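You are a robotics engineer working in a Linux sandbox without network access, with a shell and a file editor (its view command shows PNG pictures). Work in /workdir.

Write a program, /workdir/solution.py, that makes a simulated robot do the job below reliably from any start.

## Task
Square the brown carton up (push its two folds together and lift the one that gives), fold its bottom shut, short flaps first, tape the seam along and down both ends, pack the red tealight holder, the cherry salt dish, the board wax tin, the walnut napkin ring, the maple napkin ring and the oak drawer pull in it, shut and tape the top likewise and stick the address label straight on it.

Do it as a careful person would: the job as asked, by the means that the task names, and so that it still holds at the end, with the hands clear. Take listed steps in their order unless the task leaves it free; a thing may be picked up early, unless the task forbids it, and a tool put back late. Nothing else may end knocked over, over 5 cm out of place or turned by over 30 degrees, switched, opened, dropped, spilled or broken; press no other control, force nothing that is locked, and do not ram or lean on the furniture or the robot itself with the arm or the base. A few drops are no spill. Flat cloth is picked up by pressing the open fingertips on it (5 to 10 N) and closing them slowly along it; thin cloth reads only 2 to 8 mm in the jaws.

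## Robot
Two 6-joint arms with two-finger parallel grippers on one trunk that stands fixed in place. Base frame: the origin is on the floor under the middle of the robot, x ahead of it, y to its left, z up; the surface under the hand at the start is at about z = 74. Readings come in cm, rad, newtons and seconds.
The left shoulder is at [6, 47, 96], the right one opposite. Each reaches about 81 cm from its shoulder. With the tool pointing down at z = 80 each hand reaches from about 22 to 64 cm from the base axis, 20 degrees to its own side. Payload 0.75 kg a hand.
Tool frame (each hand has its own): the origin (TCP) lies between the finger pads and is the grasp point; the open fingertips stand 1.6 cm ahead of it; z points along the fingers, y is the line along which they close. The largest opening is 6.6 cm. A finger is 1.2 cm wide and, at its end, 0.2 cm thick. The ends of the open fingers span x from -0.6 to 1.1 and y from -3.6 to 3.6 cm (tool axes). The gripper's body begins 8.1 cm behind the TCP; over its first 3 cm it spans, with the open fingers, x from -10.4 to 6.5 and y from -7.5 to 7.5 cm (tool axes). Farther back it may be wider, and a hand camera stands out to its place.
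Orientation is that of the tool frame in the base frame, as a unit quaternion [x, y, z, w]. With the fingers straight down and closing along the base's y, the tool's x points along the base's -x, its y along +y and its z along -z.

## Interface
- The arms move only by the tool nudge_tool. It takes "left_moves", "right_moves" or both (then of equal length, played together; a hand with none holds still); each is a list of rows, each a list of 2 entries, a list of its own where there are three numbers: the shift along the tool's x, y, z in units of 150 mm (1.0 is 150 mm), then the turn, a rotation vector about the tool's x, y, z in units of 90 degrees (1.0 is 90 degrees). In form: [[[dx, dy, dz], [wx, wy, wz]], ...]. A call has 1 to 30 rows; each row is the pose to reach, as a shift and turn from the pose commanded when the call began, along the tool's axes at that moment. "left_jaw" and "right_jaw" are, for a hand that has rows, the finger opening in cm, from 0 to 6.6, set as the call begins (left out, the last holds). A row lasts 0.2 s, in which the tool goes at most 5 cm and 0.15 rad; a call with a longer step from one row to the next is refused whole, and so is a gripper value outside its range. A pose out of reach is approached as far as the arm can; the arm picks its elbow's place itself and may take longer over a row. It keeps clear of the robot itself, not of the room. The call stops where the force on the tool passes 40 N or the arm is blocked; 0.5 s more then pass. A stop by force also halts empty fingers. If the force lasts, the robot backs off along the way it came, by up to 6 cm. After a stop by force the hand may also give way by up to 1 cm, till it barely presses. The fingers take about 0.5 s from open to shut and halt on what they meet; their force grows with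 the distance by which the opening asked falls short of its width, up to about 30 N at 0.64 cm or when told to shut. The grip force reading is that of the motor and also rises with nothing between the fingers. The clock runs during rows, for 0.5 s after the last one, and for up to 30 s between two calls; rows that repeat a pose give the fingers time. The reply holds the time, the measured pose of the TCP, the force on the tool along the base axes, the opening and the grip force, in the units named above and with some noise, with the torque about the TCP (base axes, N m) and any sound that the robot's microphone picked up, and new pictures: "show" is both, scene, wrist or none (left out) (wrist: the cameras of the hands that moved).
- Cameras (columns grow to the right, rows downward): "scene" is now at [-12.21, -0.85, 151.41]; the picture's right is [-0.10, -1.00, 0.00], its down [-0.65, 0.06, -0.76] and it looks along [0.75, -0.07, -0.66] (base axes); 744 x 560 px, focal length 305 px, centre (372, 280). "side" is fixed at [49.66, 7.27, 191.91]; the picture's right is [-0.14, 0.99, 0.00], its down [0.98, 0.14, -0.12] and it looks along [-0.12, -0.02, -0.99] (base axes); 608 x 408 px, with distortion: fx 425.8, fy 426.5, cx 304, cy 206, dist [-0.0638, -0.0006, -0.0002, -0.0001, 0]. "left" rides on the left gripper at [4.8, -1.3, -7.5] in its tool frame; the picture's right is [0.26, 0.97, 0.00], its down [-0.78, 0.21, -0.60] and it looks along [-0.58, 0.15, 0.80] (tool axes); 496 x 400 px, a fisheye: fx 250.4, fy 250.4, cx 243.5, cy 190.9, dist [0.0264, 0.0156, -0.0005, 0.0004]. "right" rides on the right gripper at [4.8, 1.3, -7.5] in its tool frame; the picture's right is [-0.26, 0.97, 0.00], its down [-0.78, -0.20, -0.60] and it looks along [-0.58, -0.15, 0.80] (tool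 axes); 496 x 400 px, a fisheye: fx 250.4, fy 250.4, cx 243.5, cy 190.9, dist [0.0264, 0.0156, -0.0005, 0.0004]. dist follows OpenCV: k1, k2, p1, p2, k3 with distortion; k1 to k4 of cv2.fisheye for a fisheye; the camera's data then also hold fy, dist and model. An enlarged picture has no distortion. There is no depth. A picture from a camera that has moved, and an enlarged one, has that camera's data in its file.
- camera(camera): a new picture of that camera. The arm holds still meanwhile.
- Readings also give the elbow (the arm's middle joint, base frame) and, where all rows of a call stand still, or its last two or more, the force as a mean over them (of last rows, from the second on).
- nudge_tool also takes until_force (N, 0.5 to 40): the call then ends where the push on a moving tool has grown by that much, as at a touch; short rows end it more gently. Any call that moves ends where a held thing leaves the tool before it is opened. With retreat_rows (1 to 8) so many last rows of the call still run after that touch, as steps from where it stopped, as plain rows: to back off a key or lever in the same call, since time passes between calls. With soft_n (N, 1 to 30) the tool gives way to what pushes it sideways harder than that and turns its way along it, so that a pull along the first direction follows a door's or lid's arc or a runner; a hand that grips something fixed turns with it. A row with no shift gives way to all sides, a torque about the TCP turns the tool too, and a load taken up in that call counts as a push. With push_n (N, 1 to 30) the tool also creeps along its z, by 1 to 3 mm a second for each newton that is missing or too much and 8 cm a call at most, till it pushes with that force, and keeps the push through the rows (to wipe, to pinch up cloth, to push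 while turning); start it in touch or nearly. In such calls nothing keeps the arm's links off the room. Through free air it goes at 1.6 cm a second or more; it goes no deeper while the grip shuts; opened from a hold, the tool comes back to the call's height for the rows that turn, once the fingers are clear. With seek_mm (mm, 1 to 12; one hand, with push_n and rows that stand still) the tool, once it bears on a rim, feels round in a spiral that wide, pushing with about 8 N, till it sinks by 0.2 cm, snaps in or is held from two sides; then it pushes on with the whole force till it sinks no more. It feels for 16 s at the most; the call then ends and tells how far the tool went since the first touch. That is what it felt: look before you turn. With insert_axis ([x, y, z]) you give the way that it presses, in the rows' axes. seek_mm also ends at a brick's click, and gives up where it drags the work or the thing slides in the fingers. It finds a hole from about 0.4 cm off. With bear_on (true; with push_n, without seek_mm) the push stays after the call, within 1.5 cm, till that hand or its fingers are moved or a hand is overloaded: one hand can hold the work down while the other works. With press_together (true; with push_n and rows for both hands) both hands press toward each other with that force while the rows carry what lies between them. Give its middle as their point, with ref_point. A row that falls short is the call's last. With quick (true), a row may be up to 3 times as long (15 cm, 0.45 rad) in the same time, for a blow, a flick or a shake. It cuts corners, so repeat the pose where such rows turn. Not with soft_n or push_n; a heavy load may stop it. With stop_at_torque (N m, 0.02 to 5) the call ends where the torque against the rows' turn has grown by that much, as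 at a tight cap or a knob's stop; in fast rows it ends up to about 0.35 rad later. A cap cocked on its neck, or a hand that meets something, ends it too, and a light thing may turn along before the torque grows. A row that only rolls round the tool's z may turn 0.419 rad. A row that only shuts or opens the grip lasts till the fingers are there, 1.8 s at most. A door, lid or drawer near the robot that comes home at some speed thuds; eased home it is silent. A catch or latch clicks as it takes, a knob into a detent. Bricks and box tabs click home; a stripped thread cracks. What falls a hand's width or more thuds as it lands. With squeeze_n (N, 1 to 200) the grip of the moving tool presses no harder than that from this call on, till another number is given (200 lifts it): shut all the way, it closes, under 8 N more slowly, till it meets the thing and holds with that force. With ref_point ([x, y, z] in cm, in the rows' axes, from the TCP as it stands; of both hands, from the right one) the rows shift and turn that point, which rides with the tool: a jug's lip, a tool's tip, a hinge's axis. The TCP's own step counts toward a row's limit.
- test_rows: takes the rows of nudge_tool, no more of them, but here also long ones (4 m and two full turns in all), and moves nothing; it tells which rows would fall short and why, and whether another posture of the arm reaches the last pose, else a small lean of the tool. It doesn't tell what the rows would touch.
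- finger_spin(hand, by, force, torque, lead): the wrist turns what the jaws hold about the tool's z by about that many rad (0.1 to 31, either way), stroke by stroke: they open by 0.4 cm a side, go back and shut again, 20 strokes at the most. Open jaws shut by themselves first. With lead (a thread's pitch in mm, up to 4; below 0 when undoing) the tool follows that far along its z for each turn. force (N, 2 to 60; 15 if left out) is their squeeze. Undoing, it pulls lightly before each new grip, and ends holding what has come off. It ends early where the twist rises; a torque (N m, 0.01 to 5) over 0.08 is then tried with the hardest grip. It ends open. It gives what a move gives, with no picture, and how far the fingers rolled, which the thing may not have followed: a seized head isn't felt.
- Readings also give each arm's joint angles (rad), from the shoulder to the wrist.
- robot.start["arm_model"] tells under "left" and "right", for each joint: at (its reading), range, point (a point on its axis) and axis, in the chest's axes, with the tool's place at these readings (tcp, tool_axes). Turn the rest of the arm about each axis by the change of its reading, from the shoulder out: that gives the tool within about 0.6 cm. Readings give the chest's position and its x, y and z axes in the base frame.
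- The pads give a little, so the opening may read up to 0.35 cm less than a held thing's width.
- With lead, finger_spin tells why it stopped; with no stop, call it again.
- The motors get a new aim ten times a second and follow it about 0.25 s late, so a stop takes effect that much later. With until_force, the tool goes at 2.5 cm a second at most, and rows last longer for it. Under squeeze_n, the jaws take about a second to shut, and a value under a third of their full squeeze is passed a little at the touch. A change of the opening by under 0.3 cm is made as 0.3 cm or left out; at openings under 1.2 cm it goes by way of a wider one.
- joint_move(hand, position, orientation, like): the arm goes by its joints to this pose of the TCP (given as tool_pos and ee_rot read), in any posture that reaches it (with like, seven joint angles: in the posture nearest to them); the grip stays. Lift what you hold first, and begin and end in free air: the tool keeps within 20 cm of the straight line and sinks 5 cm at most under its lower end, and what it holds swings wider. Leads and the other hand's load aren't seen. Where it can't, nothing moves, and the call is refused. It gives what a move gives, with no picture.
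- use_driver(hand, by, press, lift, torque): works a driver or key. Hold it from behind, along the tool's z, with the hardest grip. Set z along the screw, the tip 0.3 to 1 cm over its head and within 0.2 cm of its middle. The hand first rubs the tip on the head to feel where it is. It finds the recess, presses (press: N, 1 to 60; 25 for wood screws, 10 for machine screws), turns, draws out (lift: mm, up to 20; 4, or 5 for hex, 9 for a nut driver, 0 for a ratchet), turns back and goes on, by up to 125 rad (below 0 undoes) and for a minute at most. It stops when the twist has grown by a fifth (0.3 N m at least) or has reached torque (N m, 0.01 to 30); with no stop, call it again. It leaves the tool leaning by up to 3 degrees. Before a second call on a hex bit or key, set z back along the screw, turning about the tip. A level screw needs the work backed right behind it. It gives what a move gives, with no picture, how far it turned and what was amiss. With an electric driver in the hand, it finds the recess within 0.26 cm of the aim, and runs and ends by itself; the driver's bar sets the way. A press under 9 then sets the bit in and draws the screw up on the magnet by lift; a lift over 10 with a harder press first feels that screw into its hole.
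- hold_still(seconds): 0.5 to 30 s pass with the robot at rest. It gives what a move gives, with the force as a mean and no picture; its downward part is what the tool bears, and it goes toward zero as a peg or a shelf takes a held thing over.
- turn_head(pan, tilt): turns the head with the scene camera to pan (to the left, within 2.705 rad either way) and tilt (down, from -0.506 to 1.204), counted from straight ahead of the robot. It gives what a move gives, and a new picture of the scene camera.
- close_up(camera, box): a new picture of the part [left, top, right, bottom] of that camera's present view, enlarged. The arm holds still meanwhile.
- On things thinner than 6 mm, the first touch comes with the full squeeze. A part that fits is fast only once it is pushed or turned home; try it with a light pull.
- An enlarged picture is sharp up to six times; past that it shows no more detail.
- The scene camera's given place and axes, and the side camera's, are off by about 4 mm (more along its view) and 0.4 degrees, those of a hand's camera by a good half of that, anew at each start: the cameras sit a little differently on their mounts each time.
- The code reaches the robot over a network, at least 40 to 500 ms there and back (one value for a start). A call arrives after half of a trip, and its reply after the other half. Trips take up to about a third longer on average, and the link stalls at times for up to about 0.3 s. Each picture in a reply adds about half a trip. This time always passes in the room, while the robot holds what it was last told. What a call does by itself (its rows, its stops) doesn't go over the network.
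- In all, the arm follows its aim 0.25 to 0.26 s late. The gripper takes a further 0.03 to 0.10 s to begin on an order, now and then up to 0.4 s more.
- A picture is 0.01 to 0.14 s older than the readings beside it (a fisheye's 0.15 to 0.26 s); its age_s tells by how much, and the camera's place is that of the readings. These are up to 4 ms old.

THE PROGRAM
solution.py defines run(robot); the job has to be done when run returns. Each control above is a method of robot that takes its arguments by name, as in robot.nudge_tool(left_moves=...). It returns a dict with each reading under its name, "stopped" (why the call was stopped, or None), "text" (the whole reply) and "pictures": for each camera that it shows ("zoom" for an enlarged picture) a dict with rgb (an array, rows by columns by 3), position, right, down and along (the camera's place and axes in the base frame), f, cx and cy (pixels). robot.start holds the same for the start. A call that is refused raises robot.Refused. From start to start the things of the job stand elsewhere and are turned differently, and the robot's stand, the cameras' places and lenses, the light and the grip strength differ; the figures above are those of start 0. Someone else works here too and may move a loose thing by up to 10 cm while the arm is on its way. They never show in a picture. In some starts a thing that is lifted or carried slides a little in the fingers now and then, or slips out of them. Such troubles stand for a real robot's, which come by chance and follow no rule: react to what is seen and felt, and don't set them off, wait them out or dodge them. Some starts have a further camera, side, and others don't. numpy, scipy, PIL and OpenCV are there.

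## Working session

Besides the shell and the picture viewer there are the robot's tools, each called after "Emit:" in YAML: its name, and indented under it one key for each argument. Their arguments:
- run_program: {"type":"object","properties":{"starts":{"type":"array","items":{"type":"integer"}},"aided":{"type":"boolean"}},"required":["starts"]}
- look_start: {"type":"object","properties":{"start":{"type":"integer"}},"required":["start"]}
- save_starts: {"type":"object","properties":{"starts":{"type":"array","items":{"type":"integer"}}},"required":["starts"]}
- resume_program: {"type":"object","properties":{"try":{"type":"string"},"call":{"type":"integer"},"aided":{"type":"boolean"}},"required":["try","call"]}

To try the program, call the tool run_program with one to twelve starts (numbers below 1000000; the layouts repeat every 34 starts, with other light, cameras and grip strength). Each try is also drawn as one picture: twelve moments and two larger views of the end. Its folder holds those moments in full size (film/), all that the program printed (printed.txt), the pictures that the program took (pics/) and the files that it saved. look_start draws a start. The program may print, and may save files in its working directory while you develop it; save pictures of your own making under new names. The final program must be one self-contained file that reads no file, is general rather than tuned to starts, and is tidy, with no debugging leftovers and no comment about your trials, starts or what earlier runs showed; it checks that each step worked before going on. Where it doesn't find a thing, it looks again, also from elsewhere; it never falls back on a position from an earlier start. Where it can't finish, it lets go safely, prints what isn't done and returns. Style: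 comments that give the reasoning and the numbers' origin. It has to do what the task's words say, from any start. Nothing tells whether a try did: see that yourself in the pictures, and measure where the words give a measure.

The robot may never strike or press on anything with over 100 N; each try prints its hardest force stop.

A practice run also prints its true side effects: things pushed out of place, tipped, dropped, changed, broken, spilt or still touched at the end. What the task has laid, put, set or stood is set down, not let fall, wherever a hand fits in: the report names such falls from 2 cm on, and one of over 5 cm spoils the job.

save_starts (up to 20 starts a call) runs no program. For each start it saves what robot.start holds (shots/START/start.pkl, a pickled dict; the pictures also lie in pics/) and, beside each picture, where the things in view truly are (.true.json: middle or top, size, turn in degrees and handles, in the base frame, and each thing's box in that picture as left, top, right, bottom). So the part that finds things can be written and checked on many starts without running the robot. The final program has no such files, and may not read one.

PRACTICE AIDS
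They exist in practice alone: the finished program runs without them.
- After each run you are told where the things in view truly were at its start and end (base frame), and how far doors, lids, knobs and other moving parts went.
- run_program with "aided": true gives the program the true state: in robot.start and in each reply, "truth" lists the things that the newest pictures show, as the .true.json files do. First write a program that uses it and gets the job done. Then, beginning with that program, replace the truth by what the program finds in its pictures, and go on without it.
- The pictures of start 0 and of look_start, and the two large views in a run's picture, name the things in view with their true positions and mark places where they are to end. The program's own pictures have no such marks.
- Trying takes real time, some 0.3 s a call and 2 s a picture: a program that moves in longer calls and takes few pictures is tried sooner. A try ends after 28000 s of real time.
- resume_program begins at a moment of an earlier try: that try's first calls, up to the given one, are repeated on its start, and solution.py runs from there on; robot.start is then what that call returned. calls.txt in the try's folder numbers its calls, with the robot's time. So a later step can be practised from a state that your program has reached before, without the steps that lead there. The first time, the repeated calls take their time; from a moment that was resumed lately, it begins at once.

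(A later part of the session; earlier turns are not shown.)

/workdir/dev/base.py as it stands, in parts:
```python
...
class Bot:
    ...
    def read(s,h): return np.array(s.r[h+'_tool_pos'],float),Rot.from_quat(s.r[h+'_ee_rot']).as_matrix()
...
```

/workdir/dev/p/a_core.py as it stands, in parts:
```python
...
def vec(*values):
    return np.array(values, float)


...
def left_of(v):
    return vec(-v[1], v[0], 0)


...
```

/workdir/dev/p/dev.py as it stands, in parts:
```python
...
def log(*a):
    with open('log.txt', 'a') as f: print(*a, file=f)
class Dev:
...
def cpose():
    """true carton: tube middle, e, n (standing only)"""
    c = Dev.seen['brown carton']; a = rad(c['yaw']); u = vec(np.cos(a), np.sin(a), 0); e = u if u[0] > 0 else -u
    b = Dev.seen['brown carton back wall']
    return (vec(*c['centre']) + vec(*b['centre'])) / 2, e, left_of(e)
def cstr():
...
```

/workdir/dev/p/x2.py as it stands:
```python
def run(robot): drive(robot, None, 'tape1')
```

Emit:
run_program:
  starts: [0,5,6,27]
  aided: true

```text
start 0: the program ran to its end; ended at 86 s after 61 calls; force stops 0; side effects: none; picture: runs/075_start0/film.png
truly, at the start (base frame, cm): brown carton middle [39.8, 10.6, 74.2], turned -98.0 degrees; red tealight holder middle [53.3, 31.2, 76.9], turned 126.0 degrees; brown carton inside top [35.4, 11.3, 82.3], turned -98.0 degrees; cherry salt dish middle [62.1, 48.6, 76.7], turned 126.0 degrees; board wax tin middle [48.1, 38.3, 76.3], turned 126.0 degrees; walnut napkin ring middle [67.3, 41.5, 76.7], turned 126.0 degrees; maple napkin ring middle [55.1, 43.5, 76.7], turned 126.0 degrees; oak drawer pull middle [60.3, 36.3, 76.9], turned 126.0 degrees; address label middle [55.0, -46.5, 81.5], turned -88.0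 degrees; brown carton back bottom flap middle [28.6, -3.9, 75.1], turned to 0.0 degrees (shut 90.0, open 0.0); brown carton back wall middle [37.6, -5.2, 75.1], turned to 178.0 degrees (shut 90.0, open 0.0); brown carton front bottom flap middle [30.8, 11.9, 74.2], turned to 0.0 degrees (shut 90.0, open 0.0); brown carton left bottom flap middle [31.6, 14.8, 74.8], turned to 0.0 degrees (shut 90.0, open 0.0); brown carton left wall middle [40.3, 13.6, 74.8], turned to 2.0 degrees (shut 90.0, open 0.0); brown carton back top flap middle [46.7, -6.5, 75.1], turned to 0.0 degrees (shut 90.0, open 0.0); brown carton front top flap middle [48.9, 9.4, 74.2], turned to 0.0 degrees (shut 90.0, open 0.0)
truly, at the end (base frame, cm): brown carton middle [39.8, 10.6, 74.2], turned -98.0 degrees; red tealight holder middle [53.3, 31.2, 76.9], turned 126.0 degrees; brown carton inside top [35.4, 11.3, 82.3], turned -98.0 degrees; cherry salt dish middle [62.1, 48.6, 76.7], turned 126.0 degrees; board wax tin middle [48.1, 38.3, 76.3], turned 126.0 degrees; walnut napkin ring middle [67.3, 41.5, 76.7], turned 126.0 degrees; maple napkin ring middle [55.1, 43.5, 76.7], turned 126.0 degrees; oak drawer pull middle [60.3, 36.3, 76.9], turned 126.0 degrees; address label middle [55.0, -46.5, 81.5], turned -88.0 degrees; red tape gun middle [43.5, -27.6, 76.9], turned 5.0 degrees; brown carton left bottom flap middle [31.6, 14.8, 74.8], turned to 0.0 degrees (shut 90.0, open 0.0); label feeder middle [58.3, -46.4, 77.7], turned -88.0 degrees; order board middle [57.7, 39.9, 74.6], turned 126.0 degrees; brown carton front bottom flap middle [30.8, 11.9, 74.2], turned to 0.0 degrees (shut 90.0, open 0.0)
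truly, parts that move: brown carton back bottom flap turns from 90 (shut) to 0 (open) degrees: 0 at the start, 0 to 0 on the way, 0 at the end; brown carton back wall turns from 90 (shut) to 0 (open) degrees: 178 at the start, 178 to 178 on the way, 178 at the end; brown carton front bottom flap turns from 90 (shut) to 0 (open) degrees: 0 at the start, 0 to 0 on the way, 0 at the end; brown carton left bottom flap turns from 90 (shut) to 0 (open) degrees: 0 at the start, 0 to 0 on the way, 0 at the end; brown carton left wall turns from 90 (shut) to 0 (open) degrees: 2 at the start, 2 to 2 on the way, 2 at the end; brown carton back top flap turns from 90 (shut) to 0 (open) degrees: 0 at the start, 0 to 0 on the way, 0 at the end; brown carton front top flap turns from 90 (shut) to 0 (open) degrees: 0 at the start, 0 to 0 on the way, 0 at the end; brown carton left top flap turns from 90 (shut) to 0 (open) degrees: 0 at the start, 0 to 0 on the way, 0 at the end

start 5: the program ran to its end; ended at 105 s after 61 calls; force stops 0; side effects: none; picture: runs/075_start5/film.png
truly, at the start (base frame, cm): brown carton middle [42.3, 10.5, 74.2], turned -74.0 degrees; red tealight holder middle [46.3, 31.6, 76.9], turned 86.0 degrees; brown carton inside top [38.0, 9.3, 82.3], turned -74.0 degrees; cherry salt dish middle [64.3, 39.1, 76.7], turned 86.0 degrees; board wax tin middle [47.0, 40.4, 76.3], turned 86.0 degrees; walnut napkin ring middle [63.6, 30.3, 76.7], turned 86.0 degrees; maple napkin ring middle [55.6, 39.7, 76.7], turned 86.0 degrees; oak drawer pull middle [55.0, 31.0, 76.9], turned 86.0 degrees; address label middle [51.6, -45.1, 81.5], turned -105.0 degrees; brown carton back bottom flap middle [38.0, -7.4, 75.1], turned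 to 0.0 degrees (shut 90.0, open 0.0); brown carton front bottom flap middle [33.6, 8.0, 74.2], turned to 0.0 degrees (shut 90.0, open 0.0); brown carton left wall middle [41.5, 13.4, 74.8], turned to 2.0 degrees (shut 90.0, open 0.0); brown carton left bottom flap middle [33.1, 11.0, 74.8], turned to 0.0 degrees (shut 90.0, open 0.0); brown carton left top flap middle [49.9, 15.9, 74.8], turned to 0.0 degrees (shut 90.0, open 0.0); order board middle [55.3, 35.3, 74.6], turned 86.0 degrees; brown carton back wall middle [46.8, -4.8, 75.1], turned to 178.0 degrees (shut 90.0, open 0.0)
truly, at the end (base frame, cm): brown carton middle [42.3, 10.5, 74.2], turned -74.0 degrees; red tealight holder middle [46.3, 31.6, 76.9], turned 86.0 degrees; brown carton inside top [38.0, 9.3, 82.3], turned -74.0 degrees; cherry salt dish middle [64.3, 39.1, 76.7], turned 86.0 degrees; board wax tin middle [47.0, 40.4, 76.3], turned 86.0 degrees; walnut napkin ring middle [63.6, 30.3, 76.7], turned 86.0 degrees; maple napkin ring middle [55.6, 39.7, 76.7], turned 86.0 degrees; oak drawer pull middle [55.0, 31.0, 76.9], turned 86.0 degrees; address label middle [51.6, -45.1, 81.5], turned -105.0 degrees; label feeder middle [54.8, -45.9, 77.7], turned -105.0 degrees; red tape gun middle [50.1, -27.2, 76.9], turned -5.0 degrees; order board middle [55.3, 35.3, 74.6], turned 86.0 degrees
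truly, parts that move: brown carton back bottom flap turns from 90 (shut) to 0 (open) degrees: 0 at the start, 0 to 0 on the way, 0 at the end; brown carton front bottom flap turns from 90 (shut) to 0 (open) degrees: 0 at the start, 0 to 0 on the way, 0 at the end; brown carton left wall turns from 90 (shut) to 0 (open) degrees: 2 at the start, 2 to 2 on the way, 2 at the end; brown carton left bottom flap turns from 90 (shut) to 0 (open) degrees: 0 at the start, 0 to 0 on the way, 0 at the end; brown carton left top flap turns from 90 (shut) to 0 (open) degrees: 0 at the start, 0 to 0 on the way, 0 at the end; brown carton back wall turns from 90 (shut) to 0 (open) degrees: 178 at the start, 178 to 178 on the way, 178 at the end; brown carton front top flap turns from 90 (shut) to 0 (open) degrees: 0 at the start, 0 to 0 on the way, 0 at the end; brown carton right bottom flap turns from 90 (shut) to 0 (open) degrees: -0 at the start, -0 to -0 on the way, -0 at the end

start 6: the program ran to its end; ended at 84 s after 61 calls; force stops 0; side effects: none; picture: runs/075_start6/film.png
truly, at the start (base frame, cm): red tealight holder middle [29.4, 48.3, 76.9], turned 10.0 degrees; brown carton inside top [39.2, 7.9, 82.3], turned -82.0 degrees; cherry salt dish middle [41.3, 32.8, 76.7], turned 10.0 degrees; board wax tin middle [38.1, 49.9, 76.3], turned 10.0 degrees; walnut napkin ring middle [32.6, 31.2, 76.7], turned 10.0 degrees; maple napkin ring middle [39.7, 41.3, 76.7], turned 10.0 degrees; oak drawer pull middle [31.0, 39.7, 76.9], turned 10.0 degrees; address label middle [49.2, -48.1, 81.5], turned -87.0 degrees; brown carton front bottom flap middle [34.6, 7.2, 74.2], turned to 0.0 degrees (shut 90.0, open 0.0); brown carton left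 bottom flap middle [34.6, 10.3, 74.8], turned to 0.0 degrees (shut 90.0, open 0.0); brown carton back bottom flap middle [36.7, -8.6, 75.1], turned to 0.0 degrees (shut 90.0, open 0.0); brown carton left wall middle [43.2, 11.4, 74.8], turned to 2.0 degrees (shut 90.0, open 0.0); order board middle [35.4, 40.5, 74.6], turned 10.0 degrees; brown carton back wall middle [45.8, -7.4, 75.1], turned to 178.0 degrees (shut 90.0, open 0.0); brown carton left top flap middle [51.9, 12.6, 74.8], turned to 0.0 degrees (shut 90.0, open 0.0); brown carton front top flap middle [52.7, 9.7, 74.2], turned to 0.0 degrees (shut 90.0, open 0.0)
truly, at the end (base frame, cm): brown carton middle [43.6, 8.5, 74.2], turned -82.0 degrees; red tealight holder middle [29.4, 48.3, 76.9], turned 10.0 degrees; brown carton inside top [39.2, 7.9, 82.3], turned -82.0 degrees; cherry salt dish middle [41.3, 32.8, 76.7], turned 10.0 degrees; board wax tin middle [38.1, 49.9, 76.3], turned 10.0 degrees; walnut napkin ring middle [32.6, 31.2, 76.7], turned 10.0 degrees; maple napkin ring middle [39.7, 41.3, 76.7], turned 10.0 degrees; oak drawer pull middle [31.0, 39.7, 76.9], turned 10.0 degrees; address label middle [49.2, -48.1, 81.5], turned -87.0 degrees; order board middle [35.4, 40.5, 74.6], turned 10.0 degrees; red tape gun middle [44.2, -31.2, 76.9], turned -9.0 degrees; label feeder middle [52.5, -47.9, 77.7], turned -87.0 degrees
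truly, parts that move: brown carton front bottom flap turns from 90 (shut) to 0 (open) degrees: 0 at the start, 0 to 0 on the way, 0 at the end; brown carton left bottom flap turns from 90 (shut) to 0 (open) degrees: 0 at the start, 0 to 0 on the way, 0 at the end; brown carton back bottom flap turns from 90 (shut) to 0 (open) degrees: 0 at the start, 0 to 0 on the way, 0 at the end; brown carton left wall turns from 90 (shut) to 0 (open) degrees: 2 at the start, 2 to 2 on the way, 2 at the end; brown carton back wall turns from 90 (shut) to 0 (open) degrees: 178 at the start, 178 to 178 on the way, 178 at the end; brown carton left top flap turns from 90 (shut) to 0 (open) degrees: 0 at the start, 0 to 0 on the way, 0 at the end; brown carton front top flap turns from 90 (shut) to 0 (open) degrees: 0 at the start, 0 to 0 on the way, 0 at the end; brown carton right bottom flap turns from 90 (shut) to 0 (open) degrees: -0 at the start, -0 to -0 on the way, -0 at the end

start 27: the program ran to its end; ended at 90 s after 61 calls; force stops 0; side effects: none; picture: runs/075_start27/film.png
truly, at the start (base frame, cm): brown carton middle [37.0, 18.4, 74.2], turned -89.0 degrees; red tealight holder middle [51.9, 47.2, 76.9], turned -100.0 degrees; brown carton inside top [32.6, 18.3, 82.3], turned -89.0 degrees; cherry salt dish middle [33.2, 41.6, 76.7], turned -100.0 degrees; board wax tin middle [50.4, 38.6, 76.3], turned -100.0 degrees; walnut napkin ring middle [34.8, 50.3, 76.7], turned -100.0 degrees; maple napkin ring middle [41.8, 40.1, 76.7], turned -100.0 degrees; oak drawer pull middle [43.4, 48.7, 76.9], turned -100.0 degrees; address label middle [49.7, -41.0, 81.5], turned -90.0 degrees; brown carton back bottom flap middle [28.3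, 2.2, 75.1], turned to 0.0 degrees (shut 90.0, open 0.0); brown carton back wall middle [37.4, 2.4, 75.1], turned to 178.0 degrees (shut 90.0, open 0.0); brown carton back top flap middle [46.5, 2.6, 75.1], turned to 0.0 degrees (shut 90.0, open 0.0); brown carton front bottom flap middle [27.9, 18.2, 74.2], turned to 0.0 degrees (shut 90.0, open 0.0); brown carton left bottom flap middle [28.2, 21.2, 74.8], turned to 0.0 degrees (shut 90.0, open 0.0); brown carton left wall middle [37.0, 21.4, 74.8], turned to 2.0 degrees (shut 90.0, open 0.0); brown carton front top flap middle [46.2, 18.6, 74.2], turned to 0.0 degrees (shut 90.0, open 0.0)
truly, at the end (base frame, cm): brown carton middle [37.0, 18.4, 74.2], turned -89.0 degrees; red tealight holder middle [51.9, 47.2, 76.9], turned -100.0 degrees; brown carton inside top [32.6, 18.3, 82.3], turned -89.0 degrees; cherry salt dish middle [33.2, 41.6, 76.7], turned -100.0 degrees; board wax tin middle [50.4, 38.6, 76.3], turned -100.0 degrees; walnut napkin ring middle [34.8, 50.3, 76.7], turned -100.0 degrees; maple napkin ring middle [41.8, 40.1, 76.7], turned -100.0 degrees; oak drawer pull middle [43.4, 48.7, 76.9], turned -100.0 degrees; address label middle [49.7, -41.0, 81.5], turned -90.0 degrees; order board middle [42.6, 44.4, 74.6], turned -100.0 degrees; brown carton left bottom flap middle [28.2, 21.2, 74.8], turned to 0.0 degrees (shut 90.0, open 0.0); red tape gun middle [43.0, -27.0, 76.9], turned 0.0 degrees; brown carton left wall middle [37.0, 21.4, 74.8], turned to 2.0 degrees (shut 90.0, open 0.0); label feeder middle [53.0, -41.0, 77.7], turned -90.0 degrees; brown carton front bottom flap middle [27.9, 18.2, 74.2], turned to 0.0 degrees (shut 90.0, open 0.0); brown carton left top flap middle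 [45.7, 21.6, 74.8], turned to 0.0 degrees (shut 90.0, open 0.0)
truly, parts that move: brown carton back bottom flap turns from 90 (shut) to 0 (open) degrees: 0 at the start, 0 to 0 on the way, 0 at the end; brown carton back wall turns from 90 (shut) to 0 (open) degrees: 178 at the start, 178 to 178 on the way, 178 at the end; brown carton back top flap turns from 90 (shut) to 0 (open) degrees: 0 at the start, 0 to 0 on the way, 0 at the end; brown carton front bottom flap turns from 90 (shut) to 0 (open) degrees: 0 at the start, 0 to 0 on the way, 0 at the end; brown carton left bottom flap turns from 90 (shut) to 0 (open) degrees: 0 at the start, 0 to 0 on the way, 0 at the end; brown carton left wall turns from 90 (shut) to 0 (open) degrees: 2 at the start, 2 to 2 on the way, 2 at the end; brown carton front top flap turns from 90 (shut) to 0 (open) degrees: 0 at the start, 0 to 0 on the way, 0 at the end; brown carton left top flap turns from 90 (shut) to 0 (open) degrees: 0 at the start, 0 to 0 on the way, 0 at the end
```

```bash
cd /workdir; tail -n 12 runs/075_start0/log.txt
```

```text
    ~~~~~~~~^^^^^^^^
  File "solution.py", line 1988, in log_seen
    log(f'  [{Dev.n}] seen', f1(c.state[:4]), c.state[4:8].round().astype(int), f'fit {c.fit:.2f} |', cstr(), fstr())
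                                                                                                              ~~~~^^
  File "solution.py", line 1969, in fstr
    return end[0] + ' ' + ' '.join(f'{w[0]}{Dev.seen[f"brown carton {w} {end} flap"]["now"]:.0f}' for w in ('left', 'right', 'front', 'back'))
                          ~~~~~~~~^^^^^^^^^^^^^^^^^^^^^^^^^^^^^^^^^^^^^^^^^^^^^^^^^^^^^^^^^^^^^^^^^^^^^^^^^^^^^^^^^^^^^^^^^^^^^^^^^^^^^^^^^^^^
  File "solution.py", line 1969, in <genexpr>
    return end[0] + ' ' + ' '.join(f'{w[0]}{Dev.seen[f"brown carton {w} {end} flap"]["now"]:.0f}' for w in ('left', 'right', 'front', 'back'))
                                            ~~~~~~~~^^^^^^^^^^^^^^^^^^^^^^^^^^^^^^^^
KeyError: 'brown carton right top flap'
```

```bash
cd /workdir/dev/p; python3 - <<'E'
s=open('dev.py').read()
s=s.replace('''f'{w[0]}{Dev.seen[f"brown carton {w} {end} flap"]["now"]:.0f}' for''','''f'{w[0]}{Dev.truth.get(f"brown carton {w} {end} flap", {}).get("now", np.nan):.0f}' for''')
s=s.replace("""    b = Dev.seen['brown carton back wall']
    return (vec(*c['centre']) + vec(*b['centre'])) / 2, e, left_of(e)""","""    b = Dev.truth.get('brown carton back wall')
    if b is not None and 'brown carton' in Dev.truth: m = (vec(*c['centre']) + vec(*b['centre'])) / 2
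    else: m = vec(*c['centre']) + 8.17 * left_of(u) * (1 if c['centre'][2] > 83 else -1)
    return m, e, left_of(e)""")
s+='''
def _safe(f):
    def g(*a, **k):
        try: return f(*a, **k)
        except Exception as x: log('  logfail', f.__name__, repr(x)); return ''
    return g
for _n in [n for n in globals() if n.startswith('log_') or n in ('cstr', 'fstr', 'st')]: globals()[_n] = _safe(globals()[_n])
'''
open('dev.py','w').write(s)
E
./mk [a-w]_*.py dev.py x2.py; cat > ../LL <<'E'
#!/bin/bash
# logs of all starts of run(s) $1 ; $2 = grep pattern
cd /workdir; for d in $(ls -d runs/$1_* | sort -V); do echo "#### $d"; grep -E "${2:-.}" $d/log.txt | cut -c1-${3:-200}; done
E
chmod +x ../LL
```

```text
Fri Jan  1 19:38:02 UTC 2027
```

Emit:
run_program:
  starts: [0,5,27]
  aided: true

```text
start 0: the program ran to its end; ended at 359 s after 159 calls; force stops 0; side effects: none; picture: runs/076_start0/film.png
truly, at the start (base frame, cm): brown carton middle [39.8, 10.6, 74.2], turned -98.0 degrees; red tealight holder middle [53.3, 31.2, 76.9], turned 126.0 degrees; brown carton inside top [35.4, 11.3, 82.3], turned -98.0 degrees; cherry salt dish middle [62.1, 48.6, 76.7], turned 126.0 degrees; board wax tin middle [48.1, 38.3, 76.3], turned 126.0 degrees; walnut napkin ring middle [67.3, 41.5, 76.7], turned 126.0 degrees; maple napkin ring middle [55.1, 43.5, 76.7], turned 126.0 degrees; oak drawer pull middle [60.3, 36.3, 76.9], turned 126.0 degrees; address label middle [55.0, -46.5, 81.5], turned -88.0 degrees; brown carton back bottom flap middle [28.6, -3.9, 75.1], turned to 0.0 degrees (shut 90.0, open 0.0); brown carton back wall middle [37.6, -5.2, 75.1], turned to 178.0 degrees (shut 90.0, open 0.0); brown carton front bottom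 flap middle [30.8, 11.9, 74.2], turned to 0.0 degrees (shut 90.0, open 0.0); brown carton left bottom flap middle [31.6, 14.8, 74.8], turned to 0.0 degrees (shut 90.0, open 0.0); brown carton left wall middle [40.3, 13.6, 74.8], turned to 2.0 degrees (shut 90.0, open 0.0); brown carton back top flap middle [46.7, -6.5, 75.1], turned to 0.0 degrees (shut 90.0, open 0.0); brown carton front top flap middle [48.9, 9.4, 74.2], turned to 0.0 degrees (shut 90.0, open 0.0)
truly, at the end (base frame, cm): brown carton middle [31.8, -6.0, 87.1], turned -28.0 degrees; red tealight holder middle [53.3, 31.2, 76.9], turned 126.0 degrees; brown carton inside top [35.6, 1.2, 91.6], turned -28.0 degrees; cherry salt dish middle [62.1, 48.6, 76.7], turned 126.0 degrees; board wax tin middle [48.1, 38.3, 76.3], turned 126.0 degrees; walnut napkin ring middle [67.3, 41.5, 76.7], turned 126.0 degrees; maple napkin ring middle [55.1, 43.5, 76.7], turned 126.0 degrees; oak drawer pull middle [60.3, 36.3, 76.9], turned 126.0 degrees; address label middle [55.0, -46.5, 81.5], turned -88.0 degrees; red tape gun middle [44.3, -27.5, 76.9], turned 4.0 degrees; brown carton left wall middle [25.6, 6.5, 87.1], turned to 90.7 degrees (shut 90.0, open 0.0); brown carton left bottom flap middle [29.2, 4.6, 91.8], turned to 90.0 degrees (shut 90.0, open 0.0); brown carton back wall middle [39.2, 8.5, 87.1], turned to 89.3 degrees (shut 90.0, open 0.0); brown carton back bottom flap middle [37.3, 4.9, 92.2], turned to 90.3 degrees (shut 90.0, open 0.0); label feeder middle [58.3, -46.4, 77.7], turned -88.0 degrees; order board middle [57.7, 39.9, 74.6], turned 126.0 degrees
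truly, parts that move: brown carton back bottom flap turns from 90 (shut) to 0 (open) degrees: 0 at the start, -5.7 to 90.3 on the way, 90.3 at the end; brown carton back wall turns from 90 (shut) to 0 (open) degrees: 178 at the start, 45 to 178 on the way, 89.3 at the end; brown carton front bottom flap turns from 90 (shut) to 0 (open) degrees: 0 at the start, -4.3 to 90.3 on the way, 90.3 at the end; brown carton left bottom flap turns from 90 (shut) to 0 (open) degrees: 0 at the start, 0 to 151 on the way, 90 at the end; brown carton left wall turns from 90 (shut) to 0 (open) degrees: 2 at the start, 2 to 135 on the way, 90.7 at the end; brown carton back top flap turns from 90 (shut) to 0 (open) degrees: 0 at the start, 0 to 0.1 on the way, 0.1 at the end; brown carton front top flap turns from 90 (shut) to 0 (open) degrees: 0 at the start, 0 to 1.2 on the way, 1.2 at the end; brown carton left top flap turns from 90 (shut) to 0 (open) degrees: 0 at the start, 0 to 0 on the way, 0 at the end

start 5: the program ran to its end; ended at 417 s after 164 calls; force stops 0; side effects: none; picture: runs/076_start5/film.png
truly, at the start (base frame, cm): brown carton middle [42.3, 10.5, 74.2], turned -74.0 degrees; red tealight holder middle [46.3, 31.6, 76.9], turned 86.0 degrees; brown carton inside top [38.0, 9.3, 82.3], turned -74.0 degrees; cherry salt dish middle [64.3, 39.1, 76.7], turned 86.0 degrees; board wax tin middle [47.0, 40.4, 76.3], turned 86.0 degrees; walnut napkin ring middle [63.6, 30.3, 76.7], turned 86.0 degrees; maple napkin ring middle [55.6, 39.7, 76.7], turned 86.0 degrees; oak drawer pull middle [55.0, 31.0, 76.9], turned 86.0 degrees; address label middle [51.6, -45.1, 81.5], turned -105.0 degrees; brown carton back bottom flap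 middle [38.0, -7.4, 75.1], turned to 0.0 degrees (shut 90.0, open 0.0); brown carton front bottom flap middle [33.6, 8.0, 74.2], turned to 0.0 degrees (shut 90.0, open 0.0); brown carton left wall middle [41.5, 13.4, 74.8], turned to 2.0 degrees (shut 90.0, open 0.0); brown carton left bottom flap middle [33.1, 11.0, 74.8], turned to 0.0 degrees (shut 90.0, open 0.0); brown carton left top flap middle [49.9, 15.9, 74.8], turned to 0.0 degrees (shut 90.0, open 0.0); order board middle [55.3, 35.3, 74.6], turned 86.0 degrees; brown carton back wall middle [46.8, -4.8, 75.1], turned to 178.0 degrees (shut 90.0, open 0.0)
truly, at the end (base frame, cm): brown carton middle [31.7, -6.4, 87.1], turned -31.0 degrees; red tealight holder middle [46.3, 31.6, 76.9], turned 86.0 degrees; brown carton inside top [35.9, 0.6, 91.6], turned -31.0 degrees; cherry salt dish middle [64.3, 39.1, 76.7], turned 86.0 degrees; board wax tin middle [47.0, 40.4, 76.3], turned 86.0 degrees; walnut napkin ring middle [63.6, 30.3, 76.7], turned 86.0 degrees; maple napkin ring middle [55.6, 39.7, 76.7], turned 86.0 degrees; oak drawer pull middle [55.0, 31.0, 76.9], turned 86.0 degrees; address label middle [51.6, -45.1, 81.5], turned -105.0 degrees; label feeder middle [54.8, -45.9, 77.7], turned -105.0 degrees; brown carton left wall middle [26.4, 6.3, 87.1], turned to 89.1 degrees (shut 90.0, open 0.0); brown carton left bottom flap middle [29.9, 4.2, 91.7], turned to 91.3 degrees (shut 90.0, open 0.0); red tape gun middle [50.8, -27.1, 76.9], turned -4.0 degrees; brown carton back wall middle [40.3, 7.6, 87.1], turned to 90.9 degrees (shut 90.0, open 0.0); order board middle [55.3, 35.3, 74.6], turned 86.0 degrees; brown carton front bottom flap middle [33.8, -2.9, 92.2], turned to 90.3 degrees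 (shut 90.0, open 0.0)
truly, parts that move: brown carton back bottom flap turns from 90 (shut) to 0 (open) degrees: 0 at the start, -5.2 to 90.3 on the way, 90.3 at the end; brown carton front bottom flap turns from 90 (shut) to 0 (open) degrees: 0 at the start, -2.4 to 90.4 on the way, 90.3 at the end; brown carton left wall turns from 90 (shut) to 0 (open) degrees: 2 at the start, 2 to 135 on the way, 89.1 at the end; brown carton left bottom flap turns from 90 (shut) to 0 (open) degrees: 0 at the start, 0 to 154.1 on the way, 91.3 at the end; brown carton left top flap turns from 90 (shut) to 0 (open) degrees: 0 at the start, 0 to 0 on the way, 0 at the end; brown carton back wall turns from 90 (shut) to 0 (open) degrees: 178 at the start, 45 to 178 on the way, 90.9 at the end; brown carton front top flap turns from 90 (shut) to 0 (open) degrees: 0 at the start, 0 to 1.4 on the way, 1.4 at the end; brown carton right bottom flap turns from 90 (shut) to 0 (open) degrees: -0 at the start, -0 to 146.6 on the way, 90 at the end

start 27: the program ran to its end; ended at 366 s after 158 calls; force stops 0; side effects: none; picture: runs/076_start27/film.png
truly, at the start (base frame, cm): brown carton middle [37.0, 18.4, 74.2], turned -89.0 degrees; red tealight holder middle [51.9, 47.2, 76.9], turned -100.0 degrees; brown carton inside top [32.6, 18.3, 82.3], turned -89.0 degrees; cherry salt dish middle [33.2, 41.6, 76.7], turned -100.0 degrees; board wax tin middle [50.4, 38.6, 76.3], turned -100.0 degrees; walnut napkin ring middle [34.8, 50.3, 76.7], turned -100.0 degrees; maple napkin ring middle [41.8, 40.1, 76.7], turned -100.0 degrees; oak drawer pull middle [43.4, 48.7, 76.9], turned -100.0 degrees; address label middle [49.7, -41.0, 81.5], turned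 -90.0 degrees; brown carton back bottom flap middle [28.3, 2.2, 75.1], turned to 0.0 degrees (shut 90.0, open 0.0); brown carton back wall middle [37.4, 2.4, 75.1], turned to 178.0 degrees (shut 90.0, open 0.0); brown carton back top flap middle [46.5, 2.6, 75.1], turned to 0.0 degrees (shut 90.0, open 0.0); brown carton front bottom flap middle [27.9, 18.2, 74.2], turned to 0.0 degrees (shut 90.0, open 0.0); brown carton left bottom flap middle [28.2, 21.2, 74.8], turned to 0.0 degrees (shut 90.0, open 0.0); brown carton left wall middle [37.0, 21.4, 74.8], turned to 2.0 degrees (shut 90.0, open 0.0); brown carton front top flap middle [46.2, 18.6, 74.2], turned to 0.0 degrees (shut 90.0, open 0.0)
truly, at the end (base frame, cm): brown carton middle [31.1, -6.0, 87.1], turned -30.0 degrees; red tealight holder middle [51.9, 47.2, 76.9], turned -100.0 degrees; brown carton inside top [35.3, 1.1, 91.6], turned -30.0 degrees; cherry salt dish middle [33.2, 41.6, 76.7], turned -100.0 degrees; board wax tin middle [50.4, 38.6, 76.3], turned -100.0 degrees; walnut napkin ring middle [34.8, 50.3, 76.7], turned -100.0 degrees; maple napkin ring middle [41.8, 40.1, 76.7], turned -100.0 degrees; oak drawer pull middle [43.4, 48.7, 76.9], turned -100.0 degrees; address label middle [49.7, -41.0, 81.5], turned -90.0 degrees; order board middle [42.6, 44.4, 74.6], turned -100.0 degrees; red tape gun middle [43.6, -27.0, 76.9], turned 0.0 degrees; label feeder middle [53.0, -41.0, 77.7], turned -90.0 degrees; brown carton left wall middle [25.7, 6.7, 87.1], turned to 89.0 degrees (shut 90.0, open 0.0); brown carton left bottom flap middle [29.2, 4.6, 91.8], turned to 90.4 degrees (shut 90.0, open 0.0); brown carton back wall middle [39.6, 8.0, 87.1], turned to 91.0 degrees (shut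 90.0, open 0.0); brown carton back bottom flap middle [37.6, 4.5, 92.2], turned to 90.3 degrees (shut 90.0, open 0.0)
truly, parts that move: brown carton back bottom flap turns from 90 (shut) to 0 (open) degrees: 0 at the start, -5.6 to 90.3 on the way, 90.3 at the end; brown carton back wall turns from 90 (shut) to 0 (open) degrees: 178 at the start, 45 to 178 on the way, 91 at the end; brown carton back top flap turns from 90 (shut) to 0 (open) degrees: 0 at the start, 0 to 0.2 on the way, 0.2 at the end; brown carton front bottom flap turns from 90 (shut) to 0 (open) degrees: 0 at the start, -2.2 to 90.3 on the way, 90.3 at the end; brown carton left bottom flap turns from 90 (shut) to 0 (open) degrees: 0 at the start, 0 to 153.2 on the way, 90.4 at the end; brown carton left wall turns from 90 (shut) to 0 (open) degrees: 2 at the start, 2 to 135 on the way, 89 at the end; brown carton front top flap turns from 90 (shut) to 0 (open) degrees: 0 at the start, 0 to 1.4 on the way, 1.4 at the end; brown carton left top flap turns from 90 (shut) to 0 (open) degrees: 0 at the start, 0 to 0 on the way, 0 at the end
```

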